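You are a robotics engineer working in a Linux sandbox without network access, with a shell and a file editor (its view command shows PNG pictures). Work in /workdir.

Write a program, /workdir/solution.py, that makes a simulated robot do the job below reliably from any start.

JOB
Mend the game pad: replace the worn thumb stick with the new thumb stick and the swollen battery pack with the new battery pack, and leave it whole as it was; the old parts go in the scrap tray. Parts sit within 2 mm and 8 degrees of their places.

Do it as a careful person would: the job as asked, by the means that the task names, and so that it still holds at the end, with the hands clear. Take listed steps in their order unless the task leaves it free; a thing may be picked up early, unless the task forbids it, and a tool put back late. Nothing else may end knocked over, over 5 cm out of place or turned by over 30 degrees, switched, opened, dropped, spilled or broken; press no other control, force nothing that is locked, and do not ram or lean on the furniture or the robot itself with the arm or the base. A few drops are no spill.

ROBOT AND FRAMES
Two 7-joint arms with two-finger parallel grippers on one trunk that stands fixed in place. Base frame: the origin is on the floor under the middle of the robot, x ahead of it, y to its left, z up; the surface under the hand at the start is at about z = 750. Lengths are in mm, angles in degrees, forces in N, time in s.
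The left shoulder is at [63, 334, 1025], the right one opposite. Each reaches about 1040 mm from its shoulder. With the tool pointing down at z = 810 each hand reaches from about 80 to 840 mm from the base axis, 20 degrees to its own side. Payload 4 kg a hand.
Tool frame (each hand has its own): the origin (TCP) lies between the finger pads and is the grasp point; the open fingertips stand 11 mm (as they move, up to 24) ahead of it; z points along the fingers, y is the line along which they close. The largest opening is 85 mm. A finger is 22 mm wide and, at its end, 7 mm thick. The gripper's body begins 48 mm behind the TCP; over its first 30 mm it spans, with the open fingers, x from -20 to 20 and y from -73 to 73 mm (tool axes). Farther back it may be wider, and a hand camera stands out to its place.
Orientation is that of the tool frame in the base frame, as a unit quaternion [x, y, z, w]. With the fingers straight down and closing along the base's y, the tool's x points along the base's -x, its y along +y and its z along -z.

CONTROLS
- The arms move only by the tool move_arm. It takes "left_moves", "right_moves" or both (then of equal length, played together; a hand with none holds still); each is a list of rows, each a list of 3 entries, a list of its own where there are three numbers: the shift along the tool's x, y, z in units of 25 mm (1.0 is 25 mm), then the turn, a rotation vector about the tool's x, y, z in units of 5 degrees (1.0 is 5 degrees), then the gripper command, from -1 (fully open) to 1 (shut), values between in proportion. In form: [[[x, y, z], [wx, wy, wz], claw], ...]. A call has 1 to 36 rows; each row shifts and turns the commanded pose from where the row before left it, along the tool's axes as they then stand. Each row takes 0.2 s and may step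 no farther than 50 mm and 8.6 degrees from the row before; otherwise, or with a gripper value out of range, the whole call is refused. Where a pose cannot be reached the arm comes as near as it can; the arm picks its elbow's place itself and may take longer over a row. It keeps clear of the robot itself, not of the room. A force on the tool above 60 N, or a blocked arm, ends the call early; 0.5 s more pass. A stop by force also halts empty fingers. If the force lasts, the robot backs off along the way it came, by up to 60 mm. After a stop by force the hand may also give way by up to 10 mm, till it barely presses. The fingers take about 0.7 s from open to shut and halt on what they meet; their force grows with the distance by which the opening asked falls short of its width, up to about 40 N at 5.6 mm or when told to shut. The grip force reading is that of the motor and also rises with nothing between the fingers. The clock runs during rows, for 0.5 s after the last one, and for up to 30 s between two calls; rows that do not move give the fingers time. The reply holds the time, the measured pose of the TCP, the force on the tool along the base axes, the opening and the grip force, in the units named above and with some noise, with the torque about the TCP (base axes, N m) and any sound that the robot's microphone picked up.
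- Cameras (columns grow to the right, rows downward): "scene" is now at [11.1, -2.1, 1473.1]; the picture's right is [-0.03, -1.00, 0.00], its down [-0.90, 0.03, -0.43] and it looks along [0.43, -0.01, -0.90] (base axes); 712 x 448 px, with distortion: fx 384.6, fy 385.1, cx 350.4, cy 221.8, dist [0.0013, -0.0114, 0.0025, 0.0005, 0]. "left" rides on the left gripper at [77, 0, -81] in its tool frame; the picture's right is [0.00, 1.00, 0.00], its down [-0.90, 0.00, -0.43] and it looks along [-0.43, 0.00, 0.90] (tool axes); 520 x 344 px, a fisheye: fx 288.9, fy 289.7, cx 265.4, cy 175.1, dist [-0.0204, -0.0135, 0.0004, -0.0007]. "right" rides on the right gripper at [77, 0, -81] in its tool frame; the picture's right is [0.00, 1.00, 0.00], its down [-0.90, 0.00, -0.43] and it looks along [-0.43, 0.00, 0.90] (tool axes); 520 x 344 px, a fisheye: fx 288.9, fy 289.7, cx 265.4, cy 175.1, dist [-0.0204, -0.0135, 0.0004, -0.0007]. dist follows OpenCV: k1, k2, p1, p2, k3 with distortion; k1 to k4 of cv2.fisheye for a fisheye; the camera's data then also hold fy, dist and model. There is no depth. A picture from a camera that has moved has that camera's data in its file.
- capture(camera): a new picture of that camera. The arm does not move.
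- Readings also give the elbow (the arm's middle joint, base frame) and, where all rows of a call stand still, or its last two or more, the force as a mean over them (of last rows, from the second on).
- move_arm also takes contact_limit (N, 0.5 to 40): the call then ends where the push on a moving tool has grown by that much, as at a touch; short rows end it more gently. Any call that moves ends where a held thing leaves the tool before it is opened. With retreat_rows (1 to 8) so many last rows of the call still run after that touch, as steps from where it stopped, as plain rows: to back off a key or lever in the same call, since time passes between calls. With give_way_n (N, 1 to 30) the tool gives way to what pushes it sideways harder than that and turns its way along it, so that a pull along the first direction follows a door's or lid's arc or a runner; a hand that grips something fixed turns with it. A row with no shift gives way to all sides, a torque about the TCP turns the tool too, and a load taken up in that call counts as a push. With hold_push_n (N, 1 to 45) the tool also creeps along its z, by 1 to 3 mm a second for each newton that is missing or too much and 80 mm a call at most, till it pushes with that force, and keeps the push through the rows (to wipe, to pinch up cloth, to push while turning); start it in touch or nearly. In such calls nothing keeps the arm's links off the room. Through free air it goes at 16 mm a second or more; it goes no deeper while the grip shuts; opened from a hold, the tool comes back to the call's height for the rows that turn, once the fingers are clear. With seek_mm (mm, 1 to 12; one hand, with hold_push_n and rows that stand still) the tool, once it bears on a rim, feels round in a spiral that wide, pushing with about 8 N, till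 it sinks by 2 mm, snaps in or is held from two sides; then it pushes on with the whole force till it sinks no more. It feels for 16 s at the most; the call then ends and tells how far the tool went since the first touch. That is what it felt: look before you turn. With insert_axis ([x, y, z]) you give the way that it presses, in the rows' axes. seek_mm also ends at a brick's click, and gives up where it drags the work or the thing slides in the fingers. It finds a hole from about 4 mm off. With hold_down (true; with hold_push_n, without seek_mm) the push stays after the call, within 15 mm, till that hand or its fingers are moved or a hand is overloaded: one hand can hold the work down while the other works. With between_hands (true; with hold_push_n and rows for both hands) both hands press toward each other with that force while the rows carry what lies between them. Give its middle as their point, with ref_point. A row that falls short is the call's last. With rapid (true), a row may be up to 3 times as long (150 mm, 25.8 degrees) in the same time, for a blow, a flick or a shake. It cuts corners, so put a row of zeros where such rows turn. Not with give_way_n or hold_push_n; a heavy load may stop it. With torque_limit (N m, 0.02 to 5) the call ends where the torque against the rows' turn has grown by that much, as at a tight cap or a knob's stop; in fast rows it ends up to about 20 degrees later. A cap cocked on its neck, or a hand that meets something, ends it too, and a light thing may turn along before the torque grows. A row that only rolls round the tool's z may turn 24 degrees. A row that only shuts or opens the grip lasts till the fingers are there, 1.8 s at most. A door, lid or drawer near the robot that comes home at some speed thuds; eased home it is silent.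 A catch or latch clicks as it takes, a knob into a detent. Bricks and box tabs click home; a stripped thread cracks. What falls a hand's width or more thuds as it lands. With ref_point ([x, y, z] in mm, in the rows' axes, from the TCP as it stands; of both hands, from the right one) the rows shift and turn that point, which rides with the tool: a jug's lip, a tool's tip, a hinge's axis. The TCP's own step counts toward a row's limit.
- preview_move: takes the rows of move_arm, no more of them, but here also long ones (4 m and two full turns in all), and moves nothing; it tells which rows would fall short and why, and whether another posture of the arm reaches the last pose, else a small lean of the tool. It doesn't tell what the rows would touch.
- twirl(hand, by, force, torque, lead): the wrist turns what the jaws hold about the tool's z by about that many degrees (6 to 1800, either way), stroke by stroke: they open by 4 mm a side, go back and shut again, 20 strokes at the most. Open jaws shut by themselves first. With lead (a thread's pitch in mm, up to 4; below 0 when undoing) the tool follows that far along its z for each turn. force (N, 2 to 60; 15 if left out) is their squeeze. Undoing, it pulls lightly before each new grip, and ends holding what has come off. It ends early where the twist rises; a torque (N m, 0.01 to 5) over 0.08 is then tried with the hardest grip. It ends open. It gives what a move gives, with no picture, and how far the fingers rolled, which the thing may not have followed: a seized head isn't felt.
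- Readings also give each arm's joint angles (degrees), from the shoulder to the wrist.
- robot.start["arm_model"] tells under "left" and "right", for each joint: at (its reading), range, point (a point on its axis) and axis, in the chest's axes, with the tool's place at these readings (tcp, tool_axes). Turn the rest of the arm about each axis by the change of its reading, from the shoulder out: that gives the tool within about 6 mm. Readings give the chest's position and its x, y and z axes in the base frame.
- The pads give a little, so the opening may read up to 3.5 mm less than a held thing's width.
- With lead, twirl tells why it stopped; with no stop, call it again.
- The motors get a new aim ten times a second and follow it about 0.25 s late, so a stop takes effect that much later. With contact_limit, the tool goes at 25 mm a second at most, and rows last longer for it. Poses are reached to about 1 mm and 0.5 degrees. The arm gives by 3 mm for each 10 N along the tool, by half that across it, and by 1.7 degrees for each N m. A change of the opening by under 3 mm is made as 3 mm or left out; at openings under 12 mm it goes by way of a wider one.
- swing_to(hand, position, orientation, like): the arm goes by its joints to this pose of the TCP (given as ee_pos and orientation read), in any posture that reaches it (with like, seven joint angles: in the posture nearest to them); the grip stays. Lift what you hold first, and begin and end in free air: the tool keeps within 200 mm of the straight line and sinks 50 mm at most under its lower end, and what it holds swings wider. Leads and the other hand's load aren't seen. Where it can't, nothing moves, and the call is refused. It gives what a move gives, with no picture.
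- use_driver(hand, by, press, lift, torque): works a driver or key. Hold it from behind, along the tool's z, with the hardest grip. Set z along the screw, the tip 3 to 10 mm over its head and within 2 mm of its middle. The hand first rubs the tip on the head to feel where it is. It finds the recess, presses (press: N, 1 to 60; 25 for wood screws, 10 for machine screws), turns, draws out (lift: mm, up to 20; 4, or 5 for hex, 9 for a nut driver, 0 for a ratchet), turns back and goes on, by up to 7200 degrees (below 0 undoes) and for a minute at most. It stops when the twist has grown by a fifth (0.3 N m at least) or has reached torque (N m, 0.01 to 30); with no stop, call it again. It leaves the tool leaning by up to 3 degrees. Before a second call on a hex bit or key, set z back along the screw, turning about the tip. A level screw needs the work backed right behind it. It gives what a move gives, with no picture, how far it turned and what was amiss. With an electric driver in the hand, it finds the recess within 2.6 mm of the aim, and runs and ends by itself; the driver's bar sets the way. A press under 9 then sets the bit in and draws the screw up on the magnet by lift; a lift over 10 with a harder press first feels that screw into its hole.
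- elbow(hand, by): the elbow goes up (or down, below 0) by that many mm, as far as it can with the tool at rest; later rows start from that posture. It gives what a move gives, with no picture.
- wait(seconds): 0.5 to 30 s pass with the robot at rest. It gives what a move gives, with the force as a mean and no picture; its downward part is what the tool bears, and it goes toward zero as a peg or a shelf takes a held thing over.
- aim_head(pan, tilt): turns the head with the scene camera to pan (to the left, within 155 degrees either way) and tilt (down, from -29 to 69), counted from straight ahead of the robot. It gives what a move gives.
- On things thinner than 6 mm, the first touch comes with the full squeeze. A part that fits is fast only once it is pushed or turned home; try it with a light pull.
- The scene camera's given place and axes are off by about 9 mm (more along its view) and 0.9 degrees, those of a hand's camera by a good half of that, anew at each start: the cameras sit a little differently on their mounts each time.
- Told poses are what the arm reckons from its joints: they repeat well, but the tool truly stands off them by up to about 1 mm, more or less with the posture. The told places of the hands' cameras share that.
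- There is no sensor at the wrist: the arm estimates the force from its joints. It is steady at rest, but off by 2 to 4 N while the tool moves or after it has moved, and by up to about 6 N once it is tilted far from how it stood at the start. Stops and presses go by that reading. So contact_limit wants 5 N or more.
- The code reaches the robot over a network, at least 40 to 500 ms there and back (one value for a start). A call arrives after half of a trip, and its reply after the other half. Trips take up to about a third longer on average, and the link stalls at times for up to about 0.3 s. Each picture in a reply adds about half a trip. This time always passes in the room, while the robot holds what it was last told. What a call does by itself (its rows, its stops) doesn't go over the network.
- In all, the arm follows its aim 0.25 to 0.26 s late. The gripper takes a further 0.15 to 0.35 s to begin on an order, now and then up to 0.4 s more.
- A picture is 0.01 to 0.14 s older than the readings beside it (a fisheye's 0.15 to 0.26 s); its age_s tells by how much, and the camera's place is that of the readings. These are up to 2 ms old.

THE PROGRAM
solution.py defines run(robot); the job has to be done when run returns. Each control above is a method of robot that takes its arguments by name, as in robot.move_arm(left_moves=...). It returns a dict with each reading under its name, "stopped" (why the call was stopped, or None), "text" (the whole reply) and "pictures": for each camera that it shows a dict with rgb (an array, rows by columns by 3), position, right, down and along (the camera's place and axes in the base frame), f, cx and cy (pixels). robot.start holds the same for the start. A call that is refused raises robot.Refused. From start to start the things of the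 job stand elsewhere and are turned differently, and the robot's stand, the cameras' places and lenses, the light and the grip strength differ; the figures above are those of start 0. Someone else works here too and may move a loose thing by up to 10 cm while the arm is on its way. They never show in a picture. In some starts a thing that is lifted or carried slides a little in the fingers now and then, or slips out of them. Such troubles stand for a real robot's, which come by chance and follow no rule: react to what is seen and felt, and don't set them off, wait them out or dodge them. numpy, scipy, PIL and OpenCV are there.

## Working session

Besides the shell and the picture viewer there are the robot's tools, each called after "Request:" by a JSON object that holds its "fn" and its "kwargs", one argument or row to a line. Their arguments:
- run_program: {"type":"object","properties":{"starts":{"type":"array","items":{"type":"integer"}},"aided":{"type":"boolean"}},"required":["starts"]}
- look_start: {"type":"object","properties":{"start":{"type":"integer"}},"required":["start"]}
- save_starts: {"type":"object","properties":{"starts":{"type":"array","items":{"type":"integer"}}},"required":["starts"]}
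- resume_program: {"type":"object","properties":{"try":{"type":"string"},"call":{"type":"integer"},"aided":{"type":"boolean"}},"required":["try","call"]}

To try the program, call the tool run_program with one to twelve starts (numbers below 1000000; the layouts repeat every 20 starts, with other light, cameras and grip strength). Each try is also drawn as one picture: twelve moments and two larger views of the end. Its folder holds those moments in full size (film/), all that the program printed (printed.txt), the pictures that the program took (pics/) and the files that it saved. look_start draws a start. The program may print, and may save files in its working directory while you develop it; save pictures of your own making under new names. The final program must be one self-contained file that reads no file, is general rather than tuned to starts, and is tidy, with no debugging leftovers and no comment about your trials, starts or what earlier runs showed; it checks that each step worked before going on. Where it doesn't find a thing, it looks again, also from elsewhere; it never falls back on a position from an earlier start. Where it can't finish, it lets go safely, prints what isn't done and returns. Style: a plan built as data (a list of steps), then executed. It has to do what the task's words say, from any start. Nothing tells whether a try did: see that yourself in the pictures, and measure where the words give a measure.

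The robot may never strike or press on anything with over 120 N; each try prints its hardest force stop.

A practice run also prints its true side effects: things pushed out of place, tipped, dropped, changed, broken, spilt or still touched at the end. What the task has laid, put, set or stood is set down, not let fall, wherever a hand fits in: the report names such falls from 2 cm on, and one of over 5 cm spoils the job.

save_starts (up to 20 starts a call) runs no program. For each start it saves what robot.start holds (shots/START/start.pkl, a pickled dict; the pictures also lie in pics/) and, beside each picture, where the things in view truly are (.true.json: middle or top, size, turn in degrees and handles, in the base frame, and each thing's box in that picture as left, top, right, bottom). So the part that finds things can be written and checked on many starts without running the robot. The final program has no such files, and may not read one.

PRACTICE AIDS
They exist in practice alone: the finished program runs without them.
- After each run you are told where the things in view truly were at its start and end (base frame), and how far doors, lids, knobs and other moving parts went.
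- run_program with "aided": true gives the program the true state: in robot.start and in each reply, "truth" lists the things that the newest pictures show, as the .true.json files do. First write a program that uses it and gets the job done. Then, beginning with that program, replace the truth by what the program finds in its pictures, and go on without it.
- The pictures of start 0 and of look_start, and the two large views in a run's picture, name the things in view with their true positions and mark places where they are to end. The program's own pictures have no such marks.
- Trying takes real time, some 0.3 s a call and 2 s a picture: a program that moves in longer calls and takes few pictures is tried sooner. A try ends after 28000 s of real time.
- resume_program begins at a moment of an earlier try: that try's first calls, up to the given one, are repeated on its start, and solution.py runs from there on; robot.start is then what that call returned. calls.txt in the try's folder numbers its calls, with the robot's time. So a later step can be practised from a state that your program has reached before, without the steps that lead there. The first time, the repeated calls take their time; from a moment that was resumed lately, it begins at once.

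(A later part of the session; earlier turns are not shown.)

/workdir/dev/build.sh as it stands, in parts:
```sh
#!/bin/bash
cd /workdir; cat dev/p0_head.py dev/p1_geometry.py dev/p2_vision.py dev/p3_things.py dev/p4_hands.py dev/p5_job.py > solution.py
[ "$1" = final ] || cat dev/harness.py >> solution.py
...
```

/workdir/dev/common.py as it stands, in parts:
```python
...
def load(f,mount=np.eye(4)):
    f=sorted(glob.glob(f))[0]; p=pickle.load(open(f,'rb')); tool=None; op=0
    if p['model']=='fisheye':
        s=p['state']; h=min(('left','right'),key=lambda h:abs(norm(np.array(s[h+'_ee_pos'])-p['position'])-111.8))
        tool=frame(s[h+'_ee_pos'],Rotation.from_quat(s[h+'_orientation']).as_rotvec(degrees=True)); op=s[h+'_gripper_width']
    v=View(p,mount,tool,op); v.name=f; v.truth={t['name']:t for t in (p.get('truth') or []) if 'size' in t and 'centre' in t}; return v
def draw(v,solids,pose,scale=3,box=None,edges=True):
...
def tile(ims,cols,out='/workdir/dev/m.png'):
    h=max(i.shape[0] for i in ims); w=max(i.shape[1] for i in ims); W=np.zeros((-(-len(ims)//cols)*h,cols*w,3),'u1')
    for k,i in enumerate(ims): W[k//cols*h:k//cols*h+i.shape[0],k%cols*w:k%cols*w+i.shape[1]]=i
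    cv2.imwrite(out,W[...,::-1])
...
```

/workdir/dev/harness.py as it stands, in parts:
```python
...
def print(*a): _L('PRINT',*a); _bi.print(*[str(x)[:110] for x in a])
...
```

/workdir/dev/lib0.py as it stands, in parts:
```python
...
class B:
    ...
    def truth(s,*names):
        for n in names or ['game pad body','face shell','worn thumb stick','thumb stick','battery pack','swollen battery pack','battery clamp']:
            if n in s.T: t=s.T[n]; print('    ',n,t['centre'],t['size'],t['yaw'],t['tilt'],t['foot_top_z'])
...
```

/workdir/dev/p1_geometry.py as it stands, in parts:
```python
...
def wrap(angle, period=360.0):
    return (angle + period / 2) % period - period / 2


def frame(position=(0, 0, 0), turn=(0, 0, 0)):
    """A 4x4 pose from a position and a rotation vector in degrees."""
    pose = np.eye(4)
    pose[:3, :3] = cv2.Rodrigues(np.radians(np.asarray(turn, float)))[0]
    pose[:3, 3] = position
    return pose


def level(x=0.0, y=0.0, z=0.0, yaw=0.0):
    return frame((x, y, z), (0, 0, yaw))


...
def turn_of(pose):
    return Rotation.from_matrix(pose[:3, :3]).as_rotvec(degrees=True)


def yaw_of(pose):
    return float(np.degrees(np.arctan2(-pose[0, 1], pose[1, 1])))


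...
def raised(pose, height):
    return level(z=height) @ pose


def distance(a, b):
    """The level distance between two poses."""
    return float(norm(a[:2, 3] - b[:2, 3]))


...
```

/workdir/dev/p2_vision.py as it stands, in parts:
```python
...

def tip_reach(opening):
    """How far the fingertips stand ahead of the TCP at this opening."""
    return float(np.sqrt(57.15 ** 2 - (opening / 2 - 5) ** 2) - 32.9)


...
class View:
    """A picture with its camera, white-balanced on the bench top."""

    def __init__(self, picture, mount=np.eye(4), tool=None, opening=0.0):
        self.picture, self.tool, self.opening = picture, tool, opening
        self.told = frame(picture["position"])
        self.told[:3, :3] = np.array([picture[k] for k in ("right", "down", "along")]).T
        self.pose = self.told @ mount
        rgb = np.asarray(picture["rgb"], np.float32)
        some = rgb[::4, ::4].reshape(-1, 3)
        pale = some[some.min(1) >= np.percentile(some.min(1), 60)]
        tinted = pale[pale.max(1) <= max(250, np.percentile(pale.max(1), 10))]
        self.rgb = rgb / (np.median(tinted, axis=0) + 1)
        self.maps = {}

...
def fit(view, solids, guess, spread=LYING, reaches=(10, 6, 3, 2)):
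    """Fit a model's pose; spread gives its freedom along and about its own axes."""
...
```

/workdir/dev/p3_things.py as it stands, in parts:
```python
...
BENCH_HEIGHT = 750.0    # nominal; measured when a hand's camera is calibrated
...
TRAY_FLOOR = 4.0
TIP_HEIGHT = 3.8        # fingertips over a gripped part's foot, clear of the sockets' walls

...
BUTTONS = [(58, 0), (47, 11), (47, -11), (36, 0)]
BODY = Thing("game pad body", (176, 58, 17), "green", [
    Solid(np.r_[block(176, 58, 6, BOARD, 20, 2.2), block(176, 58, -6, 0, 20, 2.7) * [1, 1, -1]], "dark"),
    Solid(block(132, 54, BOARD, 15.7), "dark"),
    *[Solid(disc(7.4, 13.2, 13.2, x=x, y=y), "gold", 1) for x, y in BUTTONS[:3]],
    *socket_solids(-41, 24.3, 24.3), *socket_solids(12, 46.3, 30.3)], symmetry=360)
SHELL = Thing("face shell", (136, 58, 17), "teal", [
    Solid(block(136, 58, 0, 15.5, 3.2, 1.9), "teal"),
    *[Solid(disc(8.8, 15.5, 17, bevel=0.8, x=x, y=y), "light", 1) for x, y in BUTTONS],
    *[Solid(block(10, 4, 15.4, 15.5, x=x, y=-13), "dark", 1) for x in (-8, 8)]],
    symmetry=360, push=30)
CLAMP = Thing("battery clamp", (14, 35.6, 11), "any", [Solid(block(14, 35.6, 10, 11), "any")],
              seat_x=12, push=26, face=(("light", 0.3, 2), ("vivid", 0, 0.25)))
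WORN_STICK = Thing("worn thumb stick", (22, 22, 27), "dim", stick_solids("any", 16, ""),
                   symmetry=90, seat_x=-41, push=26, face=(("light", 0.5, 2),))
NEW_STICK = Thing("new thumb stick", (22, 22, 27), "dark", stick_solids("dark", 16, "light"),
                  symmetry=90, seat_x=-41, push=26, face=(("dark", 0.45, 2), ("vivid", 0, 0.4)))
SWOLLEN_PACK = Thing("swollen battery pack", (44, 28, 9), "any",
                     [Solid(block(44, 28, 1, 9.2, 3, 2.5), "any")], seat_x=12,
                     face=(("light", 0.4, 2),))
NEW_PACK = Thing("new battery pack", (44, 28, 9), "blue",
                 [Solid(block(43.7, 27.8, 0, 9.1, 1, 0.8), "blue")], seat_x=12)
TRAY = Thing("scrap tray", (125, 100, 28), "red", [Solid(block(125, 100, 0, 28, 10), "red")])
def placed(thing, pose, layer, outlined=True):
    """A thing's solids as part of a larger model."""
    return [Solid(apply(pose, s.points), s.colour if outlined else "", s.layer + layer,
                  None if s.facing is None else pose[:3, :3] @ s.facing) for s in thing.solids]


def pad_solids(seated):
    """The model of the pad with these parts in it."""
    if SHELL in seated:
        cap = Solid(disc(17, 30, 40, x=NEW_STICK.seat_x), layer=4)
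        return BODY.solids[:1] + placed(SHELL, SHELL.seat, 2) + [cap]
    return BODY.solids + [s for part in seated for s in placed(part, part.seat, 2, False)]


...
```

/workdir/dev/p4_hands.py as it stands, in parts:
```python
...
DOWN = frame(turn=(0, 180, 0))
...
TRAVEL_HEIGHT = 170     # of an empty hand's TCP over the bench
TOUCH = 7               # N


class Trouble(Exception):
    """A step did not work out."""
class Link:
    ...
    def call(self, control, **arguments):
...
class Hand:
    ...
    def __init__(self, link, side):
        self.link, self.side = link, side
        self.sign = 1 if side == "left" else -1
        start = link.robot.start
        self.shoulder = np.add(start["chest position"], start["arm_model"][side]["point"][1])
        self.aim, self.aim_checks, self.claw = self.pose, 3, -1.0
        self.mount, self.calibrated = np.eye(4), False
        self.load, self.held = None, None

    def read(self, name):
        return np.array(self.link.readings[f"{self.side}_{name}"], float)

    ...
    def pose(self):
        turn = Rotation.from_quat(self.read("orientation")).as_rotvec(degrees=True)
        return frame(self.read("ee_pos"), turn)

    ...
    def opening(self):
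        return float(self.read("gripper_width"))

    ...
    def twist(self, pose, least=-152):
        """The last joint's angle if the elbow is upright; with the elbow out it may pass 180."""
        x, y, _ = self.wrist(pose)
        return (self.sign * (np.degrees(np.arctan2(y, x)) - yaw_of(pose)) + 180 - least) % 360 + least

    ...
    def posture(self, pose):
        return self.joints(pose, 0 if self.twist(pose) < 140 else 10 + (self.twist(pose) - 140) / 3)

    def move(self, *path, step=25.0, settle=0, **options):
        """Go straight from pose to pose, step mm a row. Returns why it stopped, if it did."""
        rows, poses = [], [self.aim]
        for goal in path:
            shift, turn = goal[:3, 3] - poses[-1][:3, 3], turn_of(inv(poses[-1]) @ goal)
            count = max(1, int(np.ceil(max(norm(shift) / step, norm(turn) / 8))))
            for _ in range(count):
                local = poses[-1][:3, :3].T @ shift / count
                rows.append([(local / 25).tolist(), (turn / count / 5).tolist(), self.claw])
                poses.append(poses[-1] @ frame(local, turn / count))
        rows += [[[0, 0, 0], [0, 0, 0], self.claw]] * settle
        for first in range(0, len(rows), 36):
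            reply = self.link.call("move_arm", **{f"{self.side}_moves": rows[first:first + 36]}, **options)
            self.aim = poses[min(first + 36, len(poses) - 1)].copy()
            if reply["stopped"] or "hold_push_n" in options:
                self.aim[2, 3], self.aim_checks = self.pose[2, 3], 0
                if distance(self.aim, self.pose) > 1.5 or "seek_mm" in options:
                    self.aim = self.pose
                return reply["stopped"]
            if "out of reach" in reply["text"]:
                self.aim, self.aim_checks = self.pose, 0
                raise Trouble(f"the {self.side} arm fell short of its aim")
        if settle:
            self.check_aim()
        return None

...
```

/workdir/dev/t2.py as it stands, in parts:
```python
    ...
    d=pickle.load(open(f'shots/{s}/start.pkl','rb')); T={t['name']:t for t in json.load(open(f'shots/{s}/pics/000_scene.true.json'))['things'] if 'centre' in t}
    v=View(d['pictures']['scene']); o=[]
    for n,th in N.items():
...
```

View /workdir/dev/m.png

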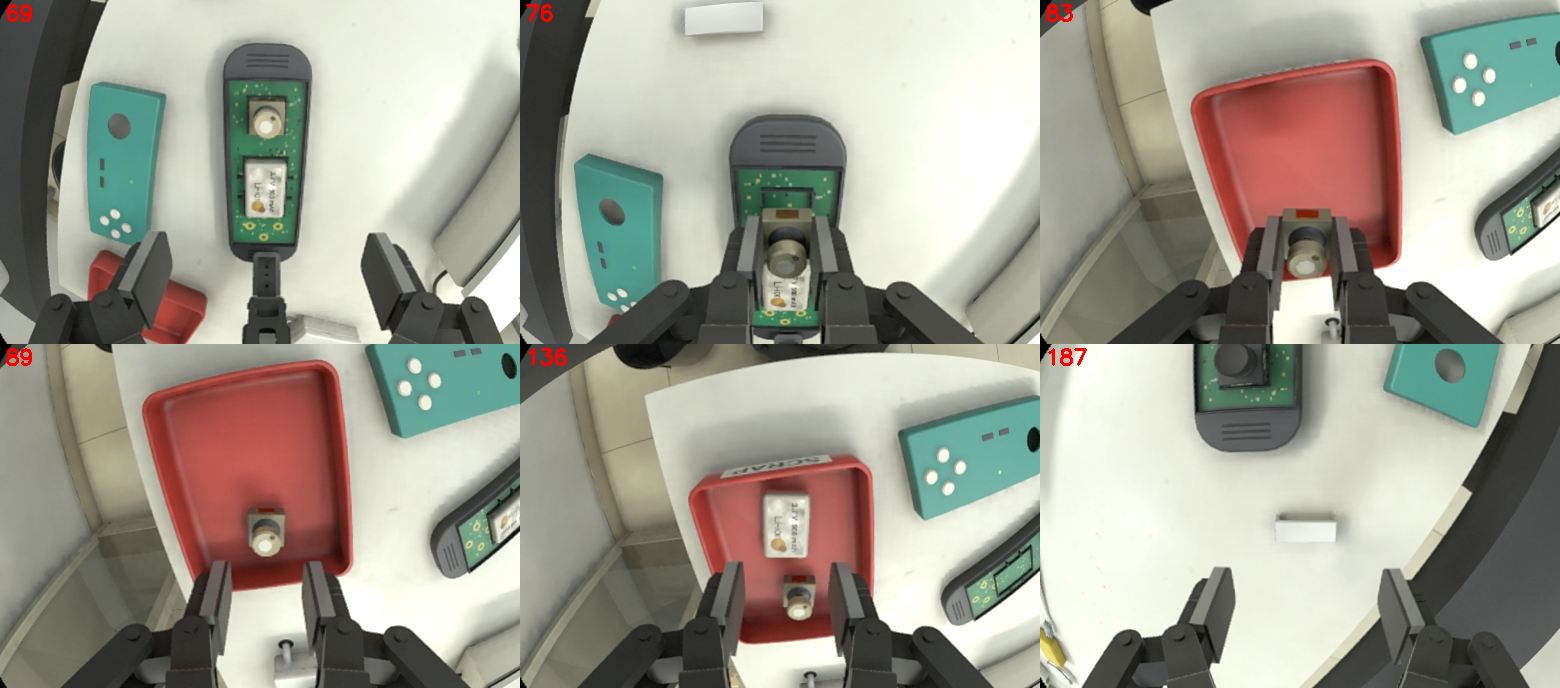

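```bash
cd /workdir; cat >> dev/common.py <<'E'
TH={t.name:t for t in (BODY,SHELL,CLAMP,WORN_STICK,NEW_STICK,SWOLLEN_PACK,NEW_PACK,TRAY)}
TN={NEW_STICK:'thumb stick',NEW_PACK:'battery pack'}
def cap(f):
    f=sorted(glob.glob(f))[0]; p=pickle.load(open(f,'rb')); v=load(f,p['mount']); v.p=p
    v.poses={TH[k]:x for k,x in p['poses'].items()}; v.seated=[TH[k] for k in p['seated']]; v.load=TH.get(p['load']); v.held=p['held']; v.bench=p['bench']; return v
def tr(v,t):
    x=v.truth.get(TN.get(t,t.name)); return x and (x['centre'],x['yaw'],x['tilt'])
E
cat > dev/t5.py <<'E'
exec(open('dev/common.py').read())
for f in sorted(glob.glob('runs/013*/cap_*.pkl')):
    v=cap(f)
    if not v.load: continue
    g=v.tool@v.held; out=[]
    for sp in ((3,1,0,0,0,2),(3,1,3,0,5,2)):
        m=fit(v,v.load.solids,g,sp,(5,3,2)); d=inv(g)@m.pose; out.append('%s %s %.2f'%(np.round(d[:3,3],1),np.round(turn_of(d)[1:],1),m.score))
    s=pad_solids(v.seated)+placed(v.load,inv(v.poses[BODY])@g,9,False); m=fit(v,s,v.poses[BODY]); d=inv(v.poses[BODY])@m.pose
    print(f[-16:-4][-9:],v.load.name[-9:],*out,'| pad',np.round(d[:2,3],1),'%.1f %.2f %d'%(yaw_of(d),m.score,len(m.edges[0])))
E
python3 dev/t5.py
```

```text
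_038_left ace shell [-0.2  0.9  0. ] [0.  0.1] 0.86 [-0.3  0.9  0.1] [0.2 0.1] 0.88 | pad [-0.1  1. ] 0.2 1.00 43
_040_left ace shell [-0.1  0.7 -0. ] [0.  0.1] 0.85 [-0.2  0.7  0.3] [0.2 0.1] 0.87 | pad [-0.2  1.2] 0.1 1.00 42
_042_left ace shell [-0.6  0.9  0. ] [-0.   0.4] 0.90 [-0.6  0.9  0.1] [0.4 0.4] 0.92 | pad [-1.6  1.1] -0.1 0.92 257
_056_left ery clamp [0.7 0.  0. ] [0.  0.9] 0.86 [0.4 0.  0.3] [0.2 0.8] 0.84 | pad [0.4 0.2] -0.1 0.88 298
_058_left ery clamp [ 1.  0. -0.] [-0.   1.1] 0.82 [0.6 0.  0.4] [0.6 1. ] 0.83 | pad [0.3 0.3] -0.1 0.90 294
_060_left ery clamp [ 1. -0.  0.] [ 0.  -0.3] 0.71 [ 1.   0.  -0.5] [6.1 1.3] 1.00 | pad [0.1 1.5] -0.1 1.00 44
_074_left umb stick [0.2 0.4 0. ] [0.  0.9] 0.74 [-3.8  0.4  2.5] [4.8 0.3] 0.84 | pad [0.1 0.3] -0.0 0.97 119
_076_left umb stick [0.2 0.1 0. ] [0.  0.7] 0.94 [ 0.6  0.1 -0.4] [-0.3  0.7] 0.97 | pad [0.1 0.2] 0.1 0.94 158
_083_left umb stick [1.1 0.2 0. ] [0.  0.3] 0.82 [ 1.6  0.3 -0.9] [1.7 0.5] 0.85 | pad [-1.2 -1.7] -0.6 0.92 140
_085_left umb stick [ 0.6  0.6 -0. ] [0.  0.5] 1.00 [ 1.3  0.6 -0.8] [0.1 0.3] 1.00 | pad [-1.3 -1.6] -0.5 0.92 137
_099_left umb stick [-0.1  0.6 -0. ] [ 0.  -0.2] 0.97 [ 0.4  0.6 -0.3] [-1.  -0.4] 1.00 | pad [ 0. -0.] 0.0 0.00 0
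_101_left umb stick [0.3 0.1 0. ] [0.  0.2] 0.97 [ 0.7  0.1 -0.3] [-0.6  0.1] 0.98 | pad [0. 0.] -0.0 0.00 0
_103_left umb stick [ 1.7 -0.5  0. ] [0.  0.2] 0.83 [ 2.4 -0.5 -0.8] [-0.2  0.2] 0.83 | pad [-0.1  0.3] -0.2 0.86 308
_105_left umb stick [ 1.6 -0.6  0. ] [-0.   0.3] 0.98 [ 2.  -0.6 -0.2] [-0.7  0.1] 0.98 | pad [-0.3 -0.5] -0.1 0.86 325
_108_left umb stick [ 1.4 -0.3  0. ] [-0.   0.6] 0.70 [ 0.5 -0.3 -0. ] [3.3 0.7] 0.64 | pad [-0.3 -0.6] -0.1 0.78 329
_110_left umb stick [ 1.5 -0.4  0. ] [0.  0.9] 0.72 [-4.2 -0.4  1.4] [14.6 -0.2] 0.72 | pad [0.3 0.3] -0.8 0.90 306
_112_left umb stick [ 1.4 -0.4  0. ] [-0.   0.8] 0.63 [-2.9 -0.5  0.3] [12.7  0.3] 0.74 | pad [0.6 0.6] -0.8 0.87 289
_126_left tery pack [1.4 1.2 0. ] [-0.   1.2] 0.74 [ 1.1  1.1 -0.6] [2.9 0.8] 0.99 | pad [0.4 1.1] 0.9 0.90 268
_128_left tery pack [0.8 0.7 0. ] [-0.   0.7] 0.76 [0.3 0.7 0.2] [2.8 0.5] 1.00 | pad [0.2 1. ] 0.9 0.94 258
_130_left tery pack [2.  1.1 0. ] [-0.   0.7] 0.82 [ 2.2  1.  -1. ] [1.6 0.4] 0.96 | pad [-0.7  0.4] 0.5 0.95 177
_132_left tery pack [ 1.9  1.3 -0. ] [-0.   1.2] 0.69 [ 1.9  1.2 -1. ] [2.4 0.9] 0.88 | pad [-1.   0.5] 0.4 0.96 189
165_right tery pack [ 0.4 -0.2  0. ] [0.  1.2] 1.00 [-0.4 -0.1  1.4] [1.1 1.2] 1.00 | pad [-0. -0.] 0.0 0.00 0
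167_right tery pack [-0.  -0.2  0. ] [-0. -0.] 1.00 [-0.4 -0.2  0.5] [0.5 0. ] 1.00 | pad [0. 0.] -0.0 0.00 0
169_right tery pack [-0.2  0.7  0. ] [-0.  -0.3] 0.89 [-1.5  0.8  2.1] [2.1 0.1] 1.00 | pad [ 0.5 -1.5] 0.2 0.84 386
171_right tery pack [-0.4  0.8 -0. ] [ 0.  -0.2] 0.89 [-1.9  1.1  2.6] [1.6 0.1] 0.97 | pad [-0.4  1.4] -0.2 0.90 230
174_right tery pack [-0.1  0.7  0. ] [ 0.  -0.4] 0.89 [-1.6  0.8  2.4] [1.9 0.1] 1.00 | pad [0.1 1.3] -0.1 0.84 229
176_right tery pack [-0.1  0.6 -0. ] [-0.   0.3] 0.64 [-1.9  1.1  2.8] [0.3 0.5] 0.87 | pad [0.2 1.2] -0.2 0.92 217
177_right tery pack [-0.1  0.6 -0. ] [-0.  -0.1] 0.64 [-1.9  1.1  2.9] [0.4 0.5] 0.95 | pad [0.2 1.2] -0.2 0.91 219
_192_left ery clamp [ 0.5  0.  -0. ] [-0.   1.4] 0.98 [0.3 0.  0. ] [1.1 1.6] 0.98 | pad [-1.7  3.5] -0.6 0.94 112
_194_left ery clamp [-1.  0. -0.] [ 0.  -2.3] 0.61 [-0.8  0.  -0.5] [-5.5 -0.5] 0.81 | pad [-1.7  3.6] -0.5 0.94 106
_196_left ery clamp [ 0.7 -0.   0. ] [ 0.  -0.7] 0.88 [ 0.4  0.  -1.3] [-3.7 -0.3] 0.95 | pad [-1.2  2.7] -0.7 0.85 274
_198_left ery clamp [-0. -0.  0.] [0.  0.3] 0.51 [ 0.2 -0.  -1.5] [-5.5  0.4] 1.00 | pad [-0.2 -0.6] 0.0 0.92 258
_201_left ery clamp [ 0.4 -0.   0. ] [ 0.  -0.4] 0.53 [ 0.4  0.  -1.6] [-5.   0.4] 1.00 | pad [ 0.  -0.8] -0.0 0.92 257
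_203_left ery clamp [ 0.1 -0.   0. ] [-0.   0.3] 0.50 [ 0.3  0.  -1.5] [-5.2  0.6] 1.00 | pad [0.1 0.8] 0.3 0.89 253
_205_left ery clamp [ 0.1 -0.   0. ] [0.  0.4] 0.51 [ 0.2 -0.  -1.4] [-4.9  0.2] 1.00 | pad [4.  1.2] -1.1 0.93 255
_219_left ace shell [0.5 0.4 0. ] [0.  0.2] 0.84 [ 0.3  0.3 -0.2] [0.2 0.2] 0.84 | pad [3.  1.6] -1.3 0.91 140
_221_left ace shell [ 0.1 -0.3  0. ] [ 0. -0.] 0.86 [ 0.1 -0.3  0.1] [ 0.  -0.1] 0.85 | pad [2.8 1.5] -1.1 0.92 167
_223_left ace shell [ 0.2 -0.2  0. ] [-0.  -0.1] 0.92 [ 0.2 -0.2  0.1] [-0.  -0.1] 0.91 | pad [3.2 1. ] -1.1 0.91 217
_225_left ace shell [ 0.4 -0.6  0. ] [ 0.  -0.1] 0.90 [ 0.3 -0.6 -0.1] [-0.  -0.1] 0.92 | pad [0.6 0. ] -0.1 1.00 40
_228_left ace shell [ 0.3 -0.1  0. ] [ 0.  -0.2] 0.92 [ 0.3 -0.1  0. ] [-0.  -0.2] 0.92 | pad [ 0.5 -0.2] 0.2 1.00 42
_230_left ace shell [ 0.5 -0.1  0. ] [ 0. -0.] 0.93 [ 0.5 -0.1  0.2] [-0.1 -0. ] 0.92 | pad [ 0.6 -0.8] 0.1 1.00 43
_232_left ace shell [ 0.5 -0.2  0. ] [-0.  0.] 0.92 [ 0.4 -0.2 -0.1] [0.1 0. ] 0.92 | pad [ 1.1 -0.7] 0.1 1.00 42
```

```bash
cd /workdir; cat > dev/t6.py <<'E'
exec(open('dev/common.py').read())
for f in sorted(glob.glob('runs/013*/cap_*.pkl'))[1:]:
    v=cap(f); d=inv(v.tool)@v.told
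    if int(f.split('cap_')[1][:3]) in (10,14,18,22,26,74,76,83,85,99,101,103,105,108,165,167,169,171,174,192,194,196):
        print(f[-13:-4],'yaw %.0f'%yaw_of(v.tool),d[:3,3],turn_of(d),v.picture['position'],v.picture['right'],v.p['state']['left_orientation'])
ims=[]
for n in (99,101,103,105,167,169):
    v=cap('runs/013*/cap_%03d_*'%n); ims.append(cv2.resize(v.picture['rgb'][155:285,205:325],None,fx=4,fy=4,interpolation=cv2.INTER_CUBIC))
tile([(255*(i/255)**.7).astype('u1') for i in ims],3)
E
python3 dev/t6.py
```

```text
_010_left yaw 15 [ 76.53   0.18 -81.85] [-20.04 -19.89  88.29] [321.6  24.6 956.3] [-0.26  0.97  0.  ] [-0.13, 0.991, 0.0, -0.003]
_014_left yaw 94 [ 76.61  -0.46 -82.08] [-19.99 -19.96  88.3 ] [397.7  37.9 974.8] [-1.   -0.08  0.  ] [0.72, -0.668, 0.139, 0.129]
_018_left yaw -176 [ 77.54  -0.81 -81.98] [-20.09 -20.03  88.34] [481.5  58.  956. ] [ 0.07 -1.   -0.01] [0.999, 0.036, 0.0, -0.003]
_022_left yaw -97 [ 77.38   0.41 -81.64] [-19.94 -20.02  88.31] [393.   59.8 975.6] [ 0.99 -0.11 -0.  ] [0.732, 0.653, 0.144, -0.129]
_026_left yaw -63 [ 77.01   0.64 -81.78] [-19.96 -19.94  88.34] [357.9 121.3 946.8] [ 0.89  0.45 -0.  ] [0.523, 0.852, -0.001, 0.0]
_074_left yaw -63 [ 77.25   0.56 -82.22] [-19.96 -19.88  88.36] [342.  155.1 873.6] [ 0.89  0.45 -0.  ] [0.523, 0.852, -0.001, -0.002]
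_076_left yaw -63 [ 77.15   0.5  -81.86] [-19.92 -19.99  88.34] [342.  155.1 888.5] [ 0.89  0.45 -0.  ] [0.523, 0.852, -0.002, 0.0]
_083_left yaw -10 [ 76.44   0.24 -81.81] [-20.   -19.88  88.4 ] [ 281.6 -142.3  907.4] [ 0.18  0.98 -0.  ] [0.088, 0.996, -0.001, 0.0]
_085_left yaw -10 [ 76.84   0.78 -81.92] [-20.02 -19.9   88.42] [ 303.5 -139.5  905.6] [ 0.18  0.98 -0.  ] [0.088, 0.996, -0.001, 0.0]
_099_left yaw -106 [ 77.68   0.04 -81.8 ] [-19.95 -19.98  88.37] [415.9 336.  859.9] [ 0.96 -0.28 -0.  ] [0.801, 0.599, 0.0, 0.0]
_101_left yaw -106 [ 77.3    0.16 -81.8 ] [-19.93 -19.99  88.38] [416.  336.1 874.4] [ 0.96 -0.28 -0.  ] [0.801, 0.599, 0.0, 0.0]
_103_left yaw 118 [ 76.37  -0.5  -82.08] [-19.99 -19.98  88.4 ] [384.5  72.3 898.4] [-0.89 -0.47 -0.  ] [0.856, -0.517, 0.0, -0.001]
_105_left yaw 117 [ 76.31  -0.59 -81.67] [-20.03 -20.12  88.3 ] [412.   19.1 899. ] [-0.89 -0.46 -0.  ] [0.854, -0.521, 0.001, 0.0]
_108_left yaw 117 [ 76.26  -0.33 -81.98] [-19.95 -19.96  88.34] [411.7  18.6 881.2] [-0.89 -0.46 -0.  ] [0.854, -0.521, 0.0, -0.001]
165_right yaw 109 [ 76.9   -0.19 -81.64] [-19.95 -20.01  88.32] [309.5 153.5 858.8] [-0.95 -0.32  0.  ] [0.706, 0.708, 0.001, 0.003]
167_right yaw 109 [ 76.88  -0.45 -81.21] [-20.04 -20.02  88.33] [309.6 153.2 873.2] [-0.95 -0.32  0.  ] [0.706, 0.708, 0.001, 0.003]
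169_right yaw -64 [ 76.7    0.28 -81.53] [-19.89 -19.92  88.3 ] [395.1  53.  896. ] [0.9  0.44 0.  ] [0.706, 0.708, 0.001, 0.003]
171_right yaw -63 [ 76.91   0.48 -81.55] [-19.89 -19.88  88.28] [366.7 105.8 915. ] [0.89 0.45 0.  ] [0.706, 0.708, 0.001, 0.003]
174_right yaw -63 [ 76.6    0.21 -81.55] [-19.9  -19.88  88.27] [366.5 106.1 879.7] [0.89 0.45 0.  ] [0.706, 0.708, 0.001, 0.003]
_192_left yaw 115 [ 76.52  -0.52 -81.92] [-20.   -20.01  88.38] [341.2  88.  858.5] [-0.91 -0.43  0.  ] [0.844, -0.536, 0.0, 0.001]
_194_left yaw 115 [ 76.48  -0.43 -81.92] [-20.02 -20.01  88.35] [340.6  88.4 873.6] [-0.91 -0.43  0.  ] [0.844, -0.536, 0.0, 0.001]
_196_left yaw 116 [ 76.96  -0.68 -81.69] [-20.09 -20.04  88.32] [408.7  22.5 915.8] [-0.9  -0.44  0.  ] [0.848, -0.529, 0.001, 0.001]
```

View /workdir/dev/m.png

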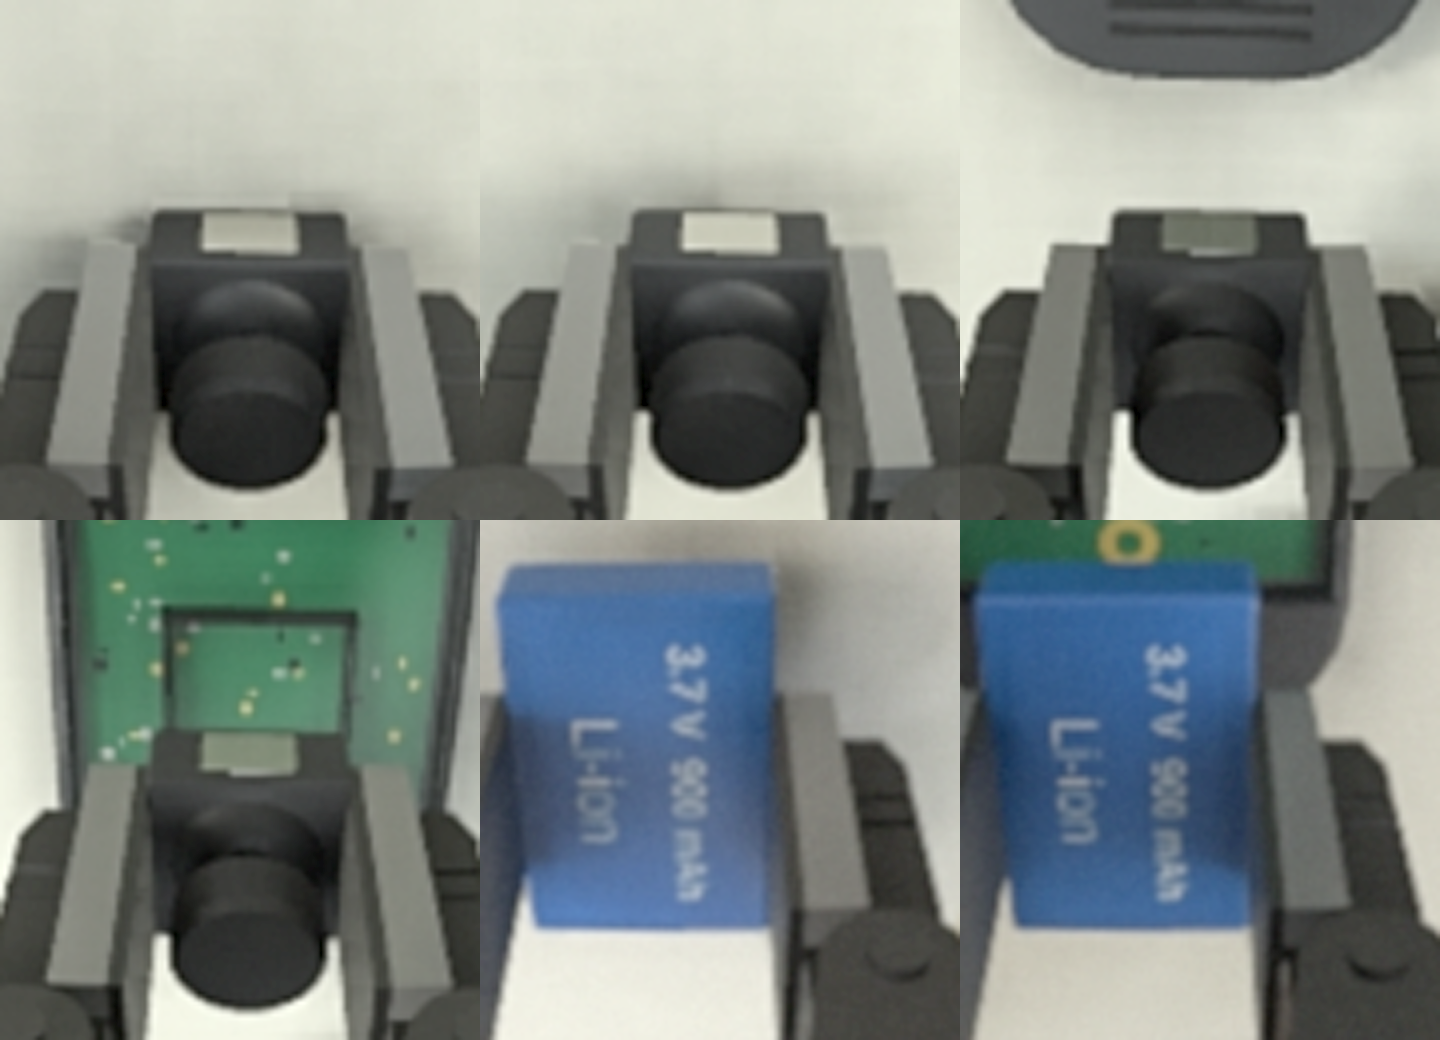

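```bash
cd /workdir; cat > dev/t6.py <<'E'
exec(open('dev/common.py').read())
A=[]
for n in range(20):
    s=pickle.load(open(f'shots/{n}/start.pkl','rb'))
    for h in ('left','right'):
        v=View(s['pictures'][h]); tool=frame(s[h+'_ee_pos'],Rotation.from_quat(s[h+'_orientation']).as_rotvec(degrees=True))
        d=inv(tool)@v.told; A.append(np.r_[d[:3,3],turn_of(d)])
A=np.array(A); print(A[:6]); print(A.mean(0),A.std(0))
print({k:v for k,v in s['pictures']['left'].items() if k!='rgb'}); print(repr(s['pictures']['left']['right'][1]),repr(s['pictures']['left']['position'][1]))
E
python3 dev/t6.py; cat dev/t2.py | head -40; cat dev/kin.py | head -50
```

```text
[[ 76.33   0.75 -81.95 -20.   -19.86  88.43]
 [ 76.8    0.1  -81.1  -20.   -19.92  88.36]
 [ 76.3    0.06 -81.8  -19.97 -19.99  88.37]
 [ 76.6   -0.15 -81.7  -20.04 -20.    88.47]
 [ 76.5    0.75 -82.   -19.96 -20.06  88.42]
 [ 76.6    0.15 -81.5  -19.98 -20.06  88.43]]
[ 76.88   0.   -81.61 -19.99 -19.98  88.39] [0.45 0.39 0.28 0.06 0.08 0.06]
{'position': array([ 416.2,  400. , 1140.9]), 'right': array([0., 1., 0.]), 'down': array([ 0.9 , -0.  ,  0.43]), 'along': array([ 0.43,  0.  , -0.9 ]), 'f': 288.9, 'cx': 265.4, 'cy': 175.1, 'fy': 289.7, 'dist': array([-0.02, -0.01,  0.  , -0.  ]), 'model': 'fisheye', 'age_s': 0.232}
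np.float64(1.0) np.float64(400.0)
exec(open('dev/common.py').read())
import json,time
N={'game pad body':BODY,'thumb stick':NEW_STICK,'battery pack':NEW_PACK,'scrap tray':TRAY}
for s in range(20):
    d=pickle.load(open(f'shots/{s}/start.pkl','rb')); T={t['name']:t for t in json.load(open(f'shots/{s}/pics/000_scene.true.json'))['things'] if 'centre' in t}
    v=View(d['pictures']['scene']); o=[]
    for n,th in N.items():
        ms=detect(v,th,750,*((pad_solids({SHELL}),'teal') if th is BODY else ()))
        o.append(' '.join('(%d,%d,%d|%.2f)'%(*(m.pose[:2,3]-T[n]['centre'][:2]),wrap(yaw_of(m.pose)-T[n]['yaw']+90*(th is TRAY),th.symmetry),m.score) for m in ms[:2]))
    print(s,' ; '.join(o))
mt=pickle.load(open('dev/mount0.pkl','rb'))
for f in ('17','19','23','28','30','31'):
    v=load(f'runs/010_start0/cap_{f}*',mt); t=time.time()
    print(f,[(th.name[:9],['%d,%d,%d|%.2f'%(*m.pose[:2,3],yaw_of(read_label(v,m.pose) if th is NEW_PACK else m.pose),m.score) for m in detect(v,th,750)[:3]]) for th in (BODY,SHELL,CLAMP,WORN_STICK,NEW_STICK,SWOLLEN_PACK,NEW_PACK,TRAY)],round(time.time()-t,1))
import numpy as np
from scipy.spatial.transform import Rotation as Rot
from scipy.optimize import least_squares
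class Arm:
    def __init__(s,start,h):
        m=start['arm_model'][h]; A=np.array(start['chest axes']).T; o=np.array(start['chest position'])
        s.at=np.array(m['at']); s.rng=np.array(m['range']); s.pt=np.array(m['point'])@A.T+o; s.ax=np.array(m['axis'])@A.T
        s.ax/=np.linalg.norm(s.ax,axis=1)[:,None]
        s.tcp=A@m['tcp']+o; s.R=A@np.array(m['tool_axes']).T
    def fk(s,q):
        R=np.eye(3); t=np.zeros(3); pts=[];axs=[]
        Rs=Rot.from_rotvec(s.ax*np.radians(np.array(q)-s.at)[:,None]).as_matrix()
        for i in range(7):
            pts.append(R@s.pt[i]+t); axs.append(R@s.ax[i])
            t=R@(s.pt[i]-Rs[i]@s.pt[i])+t; R=R@Rs[i]
        return R@s.tcp+t,R@s.R,np.array(pts),np.array(axs)
```

```bash
cd /workdir
python3 - <<'E'
s=open('dev/p2_vision.py').read()
s=s.replace('''

def tip_reach(opening):''','''CAMERA = frame((76.9, 0, -81.6), (0, -25.5, 0)) @ level(yaw=90)    # a hand's camera, in its tool frame


def tip_reach(opening):''',1)
s=s.replace('''    def __init__(self, picture, mount=np.eye(4), tool=None, opening=0.0):
        self.picture, self.tool, self.opening = picture, tool, opening
''','''    def __init__(self, picture, mount, opening=None):
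        self.picture, self.opening = picture, opening
''')
s=s.replace('''        self.pose = self.told @ mount
''','''        self.pose = self.told @ mount
        self.tool = None if opening is None else self.told @ inv(CAMERA)
''')
s=s.replace('''"""A picture with its camera, white-balanced on the bench top."""''','''"""A picture with its camera, white-balanced on the bench top; a hand's has the jaws' opening."""''')
s=s.replace("- 32.9)","- 32.7)")
open('dev/p2_vision.py','w').write(s)

s=open('dev/p3_things.py').read()
s=s.replace('(176, 58, 17)','(176, 58, 18)').replace("push=26","push=30").replace("TIP_HEIGHT = 3.8 ","TIP_HEIGHT = 4.0 ")
open('dev/p3_things.py','w').write(s)

s=open('dev/common.py').read()
s=s.replace("tool=None; op=0","op=None").replace("View(p,mount,tool,op)","View(p,mount,op)")
open('dev/common.py','w').write(s)
s=open('dev/t2.py').read().replace("View(d['pictures']['scene'])","View(d['pictures']['scene'],np.eye(4))")
open('dev/t2.py','w').write(s)

s=open('dev/p4_hands.py').read()
s=s.replace('''        self.aim, self.aim_checks, self.claw = self.pose, 3, -1.0
''','''        self.offset, self.looks = np.zeros(3), 0
        self.check_offset(start["pictures"][side])
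        self.aim, self.aim_checks, self.jaws = self.pose, 3, WIDE_OPEN
''')
s=s.replace('''frame(self.read("ee_pos"), turn)''','''frame(self.read("ee_pos") + self.offset, turn)''')
s=s.replace('''TOUCH = 7               # N
''','''HOVER_HEIGHT = 85       # the same, for short ways between the things of the job
WIDE_OPEN = 85
TOUCH = 7               # N
''')
i=s.index("    def move(self")
s=s[:i]+'''    def move(self, *path, step=30.0, settle=0, **options):
        """Go straight from pose to pose, step mm a row. Returns why it stopped, if it did."""
        rows, poses, claw = [], [self.aim], float(np.clip(1 - 2 * self.jaws / WIDE_OPEN, -1, 1))
        for goal in path:
            shift, turn = goal[:3, 3] - poses[-1][:3, 3], turn_of(inv(poses[-1]) @ goal)
            count = max(1, int(np.ceil(max(norm(shift) / step, norm(turn) / 8))))
            for _ in range(count):
                local = poses[-1][:3, :3].T @ shift / count
                rows.append([(local / 25).tolist(), (turn / count / 5).tolist(), claw])
                poses.append(poses[-1] @ frame(local, turn / count))
        rows += [[[0, 0, 0], [0, 0, 0], claw]] * settle
        for first in range(0, len(rows), 36):
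            reply = self.link.call("move_arm", **{f"{self.side}_moves": rows[first:first + 36]}, **options)
            self.aim = poses[min(first + 36, len(poses) - 1)].copy()
            if reply["stopped"] or "hold_push_n" in options:
                self.aim[2, 3], self.aim_checks = self.pose[2, 3], 0
                if distance(self.aim, self.pose) > 1.5 or angle_between(self.aim, self.pose) > 1.5:
                    self.aim = self.pose
                return reply["stopped"]
            if "out of reach" in reply["text"]:
                self.aim, self.aim_checks = self.pose, 0
                raise Trouble(f"the {self.side} arm fell short of its aim")
        if settle and path:
            self.check_aim()
        return None

    def check_aim(self):
        """At rest in free air the measured pose scatters about the one told; average it in."""
        self.aim_checks = min(self.aim_checks + 1, 4)
        error = inv(self.aim) @ self.pose
        share = 1 if norm(error[:3, 3]) > 2.5 else 1 / self.aim_checks
        self.aim = self.aim @ frame(share * error[:3, 3], share * turn_of(error))

    def check_offset(self, picture):
        """The TCP's reading stands off the camera's by a small constant; average it in."""
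        self.looks += 1
        self.offset += (picture["position"] - (self.pose @ CAMERA)[:3, 3]) / self.looks

    def glide(self, *path, step=30.0):
        """A move that is not meant to touch anything."""
        stopped = self.move(*path, step=step, settle=2)
        if stopped:
            raise Trouble(f"the {self.side} hand was stopped: {stopped}")

    def lower(self, goal, beyond=0.0, slack=2.0, step=5.0):
        """Go gently to the first touch, or so far beyond the goal; returns the height over the goal.

        A touch more than slack over the goal is tried a second time.
        """
        for _ in range(2):
            self.move(raised(goal, -beyond), step=step, contact_limit=TOUCH)
            height = self.pose[2, 3] - goal[2, 3]
            if height < slack or (self.load and self.opening < 3):
                break
        return height

    def rise(self, height, step=30.0):
        """Go straight up to this height of the TCP, also out of a push."""
        for _ in range(3):
            if self.pose[2, 3] > height - 8:
                return
            self.move(raised(self.aim, height - self.pose[2, 3]), step=step, settle=2)

    def travel(self, goal):
        """Take the empty hand to a pose in free air, over whatever lies between."""
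        last_joint = self.read("joint angles")[6] + wrap(self.twist(goal) - self.twist(self.aim))
        if distance(self.aim, goal) > 280 or angle_between(self.aim, goal) > 40 or abs(last_joint) > 168:
            self.rise(BENCH_HEIGHT + TRAVEL_HEIGHT)
            above = no_lower(goal, BENCH_HEIGHT + TRAVEL_HEIGHT)
            self.link.call("swing_to", hand=self.side, position=above[:3, 3].tolist(),
                           orientation=Rotation.from_matrix(above[:3, :3]).as_quat().tolist(),
                           like=self.posture(above).tolist())
            self.aim, self.aim_checks = self.pose, 0
        clear = BENCH_HEIGHT + HOVER_HEIGHT
        self.glide(no_lower(self.aim, clear), no_lower(goal, clear), goal)

    def rest(self):
        place = level(self.shoulder[0] + 250, self.shoulder[1] + 170 * self.sign, BENCH_HEIGHT + 260,
                      -90 * self.sign) @ DOWN
        if distance(self.pose, place) > 20:
            self.travel(place)

    def set_jaws(self, opening):
        """Open or shut at rest; a width merely assigned to jaws is reached during the next move."""
        self.jaws = opening
        self.move(settle=3)

    def press(self, force, *path):
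        """Push straight down with this force, on the spot or along a path."""
        axis = (self.aim[:3, :3].T @ [0, 0, -1]).tolist()
        self.move(*path, settle=8, hold_push_n=force, insert_axis=axis, hold_down=not self.load)

    def holds(self, width):
        return abs(self.opening - width + 1) < 3

    def look(self):
        picture = self.link.call("capture", camera=self.side)["pictures"][self.side]
        self.check_offset(picture)
        return View(picture, self.mount, self.opening)

    def viewpoint(self, point, yaw, away, tilt=0):
        """The tool pose whose camera looks at a point from so far away."""
        return (level(*point[:3], yaw) @ DOWN @ frame(turn=(0, tilt, 0))
                @ frame(-away * CAMERA[:3, 2] - CAMERA[:3, 3]))
'''
open('dev/p4_hands.py','w').write(s)
s=open('dev/p1_geometry.py').read()
s=s.replace('''def distance(a, b):''','''def no_lower(pose, height):
    return raised(pose, max(0.0, height - pose[2, 3]))


def angle_between(a, b):
    return float(norm(turn_of(inv(a) @ b)))


def distance(a, b):''')
open('dev/p1_geometry.py','w').write(s)
E
grep -n "commanded" -r runs/00[3-9]*/printed.txt | head -3 | cut -c1-400; python3 dev/t5.py | cut -c1-95 | sed -n '4,40p'; python3 -m pyflakes --version
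```

```text
_056_left ery clamp [1. 0. 0.] [0.  1.1] 0.83 [0.6 0.  0.6] [0.1 1. ] 0.83 | pad [0.4 0.2] -0.1
_058_left ery clamp [1.1 0.  0. ] [-0.  1.] 0.75 [0.7 0.  0.4] [0.8 1.1] 0.79 | pad [0.3 0.3] -
_060_left ery clamp [ 1.1 -0.   0. ] [-0.  -0.7] 0.77 [ 1.1  0.  -0.4] [6.  1.3] 1.00 | pad [0.
_074_left umb stick [ 0.1 -0.2  0. ] [0. 1.] 0.69 [-3.2 -0.3  1.8] [5.  0.2] 0.85 | pad [0.1 0.
_076_left umb stick [ 0.4 -0.3  0. ] [-0.   0.4] 0.97 [ 0.8 -0.3 -0.4] [-0.5  0.5] 0.97 | pad [
_083_left umb stick [ 0.7 -0.1  0. ] [-0.   0.4] 0.82 [ 1.3 -0.1 -1. ] [1.4 0.3] 0.85 | pad [-1
_085_left umb stick [ 0.4 -0.3 -0. ] [0.  0.3] 0.97 [ 1.1 -0.3 -0.8] [-0.3  0.6] 1.00 | pad [-1
_099_left umb stick [0.7 0.6 0. ] [ 0.  -0.2] 0.97 [ 1.2  0.6 -0.4] [-1.1 -0.4] 0.98 | pad [ 0.
_101_left umb stick [0.6 0.  0. ] [0.  0.2] 0.97 [ 1.1  0.  -0.4] [-0.6 -0.1] 0.98 | pad [0. 0.
_103_left umb stick [ 0.8 -0.   0. ] [0.  0.3] 0.82 [ 1.9  0.  -1.2] [-0.3  0.2] 0.84 | pad [-0
_105_left umb stick [ 0.7 -0.   0. ] [-0.   0.6] 0.97 [ 1.2 -0.  -0.4] [-0.7  0.2] 0.97 | pad [
_108_left umb stick [ 0.6 -0.   0. ] [-0.   0.6] 0.65 [ 0.1 -0.  -0.5] [3.2 0.5] 0.63 | pad [-0
_110_left umb stick [1. 0. 0.] [0.  0.7] 0.74 [ 0.5  0.  -0.1] [1.4 1. ] 0.65 | pad [0.3 0.3] -
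_112_left umb stick [ 1. -0.  0.] [0.  0.6] 0.60 [-3. -0.  0.] [12.8  0.3] 0.74 | pad [0.6 0.6]
_126_left tery pack [1.2 0.4 0. ] [0.  0.4] 0.63 [ 1.2  0.5 -0.5] [2.9 0.8] 1.00 | pad [0.4 1.1
_128_left tery pack [1.2 0.3 0. ] [0.  0.6] 0.69 [0.6 0.3 0.1] [2.8 0.6] 1.00 | pad [0.2 1. ] 0
_130_left tery pack [1.4 0.5 0. ] [0.  0.3] 0.83 [ 1.8  0.6 -1.4] [1.5 0.3] 0.99 | pad [-0.7  0
_132_left tery pack [1.6 0.6 0. ] [0.  1.2] 0.72 [ 1.9  0.6 -1.4] [2. 1.] 0.91 | pad [-1.   0.5
165_right tery pack [0.5 0.  0. ] [0.  1.1] 1.00 [-0.4  0.2  1.4] [1.1 1.2] 1.00 | pad [-0. -0.
167_right tery pack [0.  0.2 0. ] [0. 0.] 1.00 [-0.5  0.3  0.9] [0.5 0.1] 1.00 | pad [0. 0.] -0
169_right tery pack [-0.1  0.4  0. ] [-0.  -0.5] 0.88 [-1.6  0.5  2.4] [ 2. -0.] 1.00 | pad [ 0
171_right tery pack [-0.   0.3  0. ] [ 0.  -0.6] 0.85 [-1.7  0.5  2.8] [1.5 0.1] 0.97 | pad [-0
174_right tery pack [-0.1  0.3  0. ] [ 0.  -0.6] 0.89 [-1.6  0.5  2.6] [ 1.7 -0. ] 1.00 | pad [
176_right tery pack [-0.1  0.3 -0. ] [-0.  -0.1] 0.59 [-1.9  0.7  2.8] [0.2 0.4] 0.90 | pad [0.
177_right tery pack [-0.1  0.2 -0. ] [ 0.  -0.3] 0.68 [-1.9  0.7  2.9] [0.2 0.3] 0.89 | pad [0.
_192_left ery clamp [ 0.6 -0.   0. ] [-0.  -2.3] 0.55 [ 0.1 -0.  -1.7] [-7.   0.4] 0.85 | pad [
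_194_left ery clamp [-0.4  0.  -0. ] [ 0.  -3.2] 0.66 [-0.4 -0.  -1.1] [-6.  -0.3] 0.75 | pad [
_196_left ery clamp [ 0.9 -0.   0. ] [ 0. -1.] 0.84 [ 0.5  0.  -1.5] [-3.8 -0.2] 0.93 | pad [-1
_198_left ery clamp [ 0.5 -0.   0. ] [0.  0.2] 0.50 [ 0.5  0.  -1.9] [-5.6  0.4] 1.00 | pad [-0
_201_left ery clamp [ 0.7 -0.   0. ] [ 0.  -0.1] 0.50 [ 0.6  0.  -1.8] [-5.   0.4] 1.00 | pad [
_203_left ery clamp [ 0.6 -0.  -0. ] [0.  0.4] 0.50 [ 0.6  0.  -1.8] [-5.3  0.5] 1.00 | pad [0.
_205_left ery clamp [ 0.6 -0.   0. ] [0.  0.4] 0.50 [ 0.6  0.  -1.8] [-5.   0.2] 1.00 | pad [4.
_219_left ace shell [ 1.1 -0.3 -0. ] [0.  0.1] 0.82 [ 0.8 -0.4 -0.5] [0.2 0.1] 0.85 | pad [3.  
_221_left ace shell [ 0.7 -0.7  0. ] [ 0.  -0.1] 0.85 [ 0.5 -0.7 -0.4] [ 0.1 -0.1] 0.86 | pad [
_223_left ace shell [ 0.7 -0.7  0. ] [-0.  -0.1] 0.90 [ 0.7 -0.7 -0.1] [-0.  -0.1] 0.91 | pad [
_225_left ace shell [ 0.7 -0.7  0. ] [-0.  -0.1] 0.90 [ 0.7 -0.7 -0.2] [-0.  -0.1] 0.91 | pad [
_228_left ace shell [ 0.7 -0.7 -0. ] [ 0.  -0.1] 0.92 [ 0.7 -0.7 -0.2] [-0.1 -0.1] 0.92 | pad [
python3.13: No module named pyflakes
```

```bash
cd /workdir; cat > dev/t6.py <<'E'
exec(open('dev/common.py').read())
ims=[]
for n in (56,58,60,192,194,196,198,201,205):
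    v=cap('runs/013*/cap_%03d_*'%n); ims.append(cv2.resize(v.picture['rgb'][205:270,217:317],None,fx=5,fy=5,interpolation=cv2.INTER_CUBIC))
for n,(x,y) in ((64,(217,160)),(187,(217,155)),(209,(212,160))):
    v=cap('runs/013*/cap_%03d_*'%n); ims.append(cv2.resize(v.picture['rgb'][y:y+65,x:x+100],None,fx=5,fy=5,interpolation=cv2.INTER_CUBIC))
tile(ims,3)
E
python3 dev/t6.py
```

```text
(no output)
```

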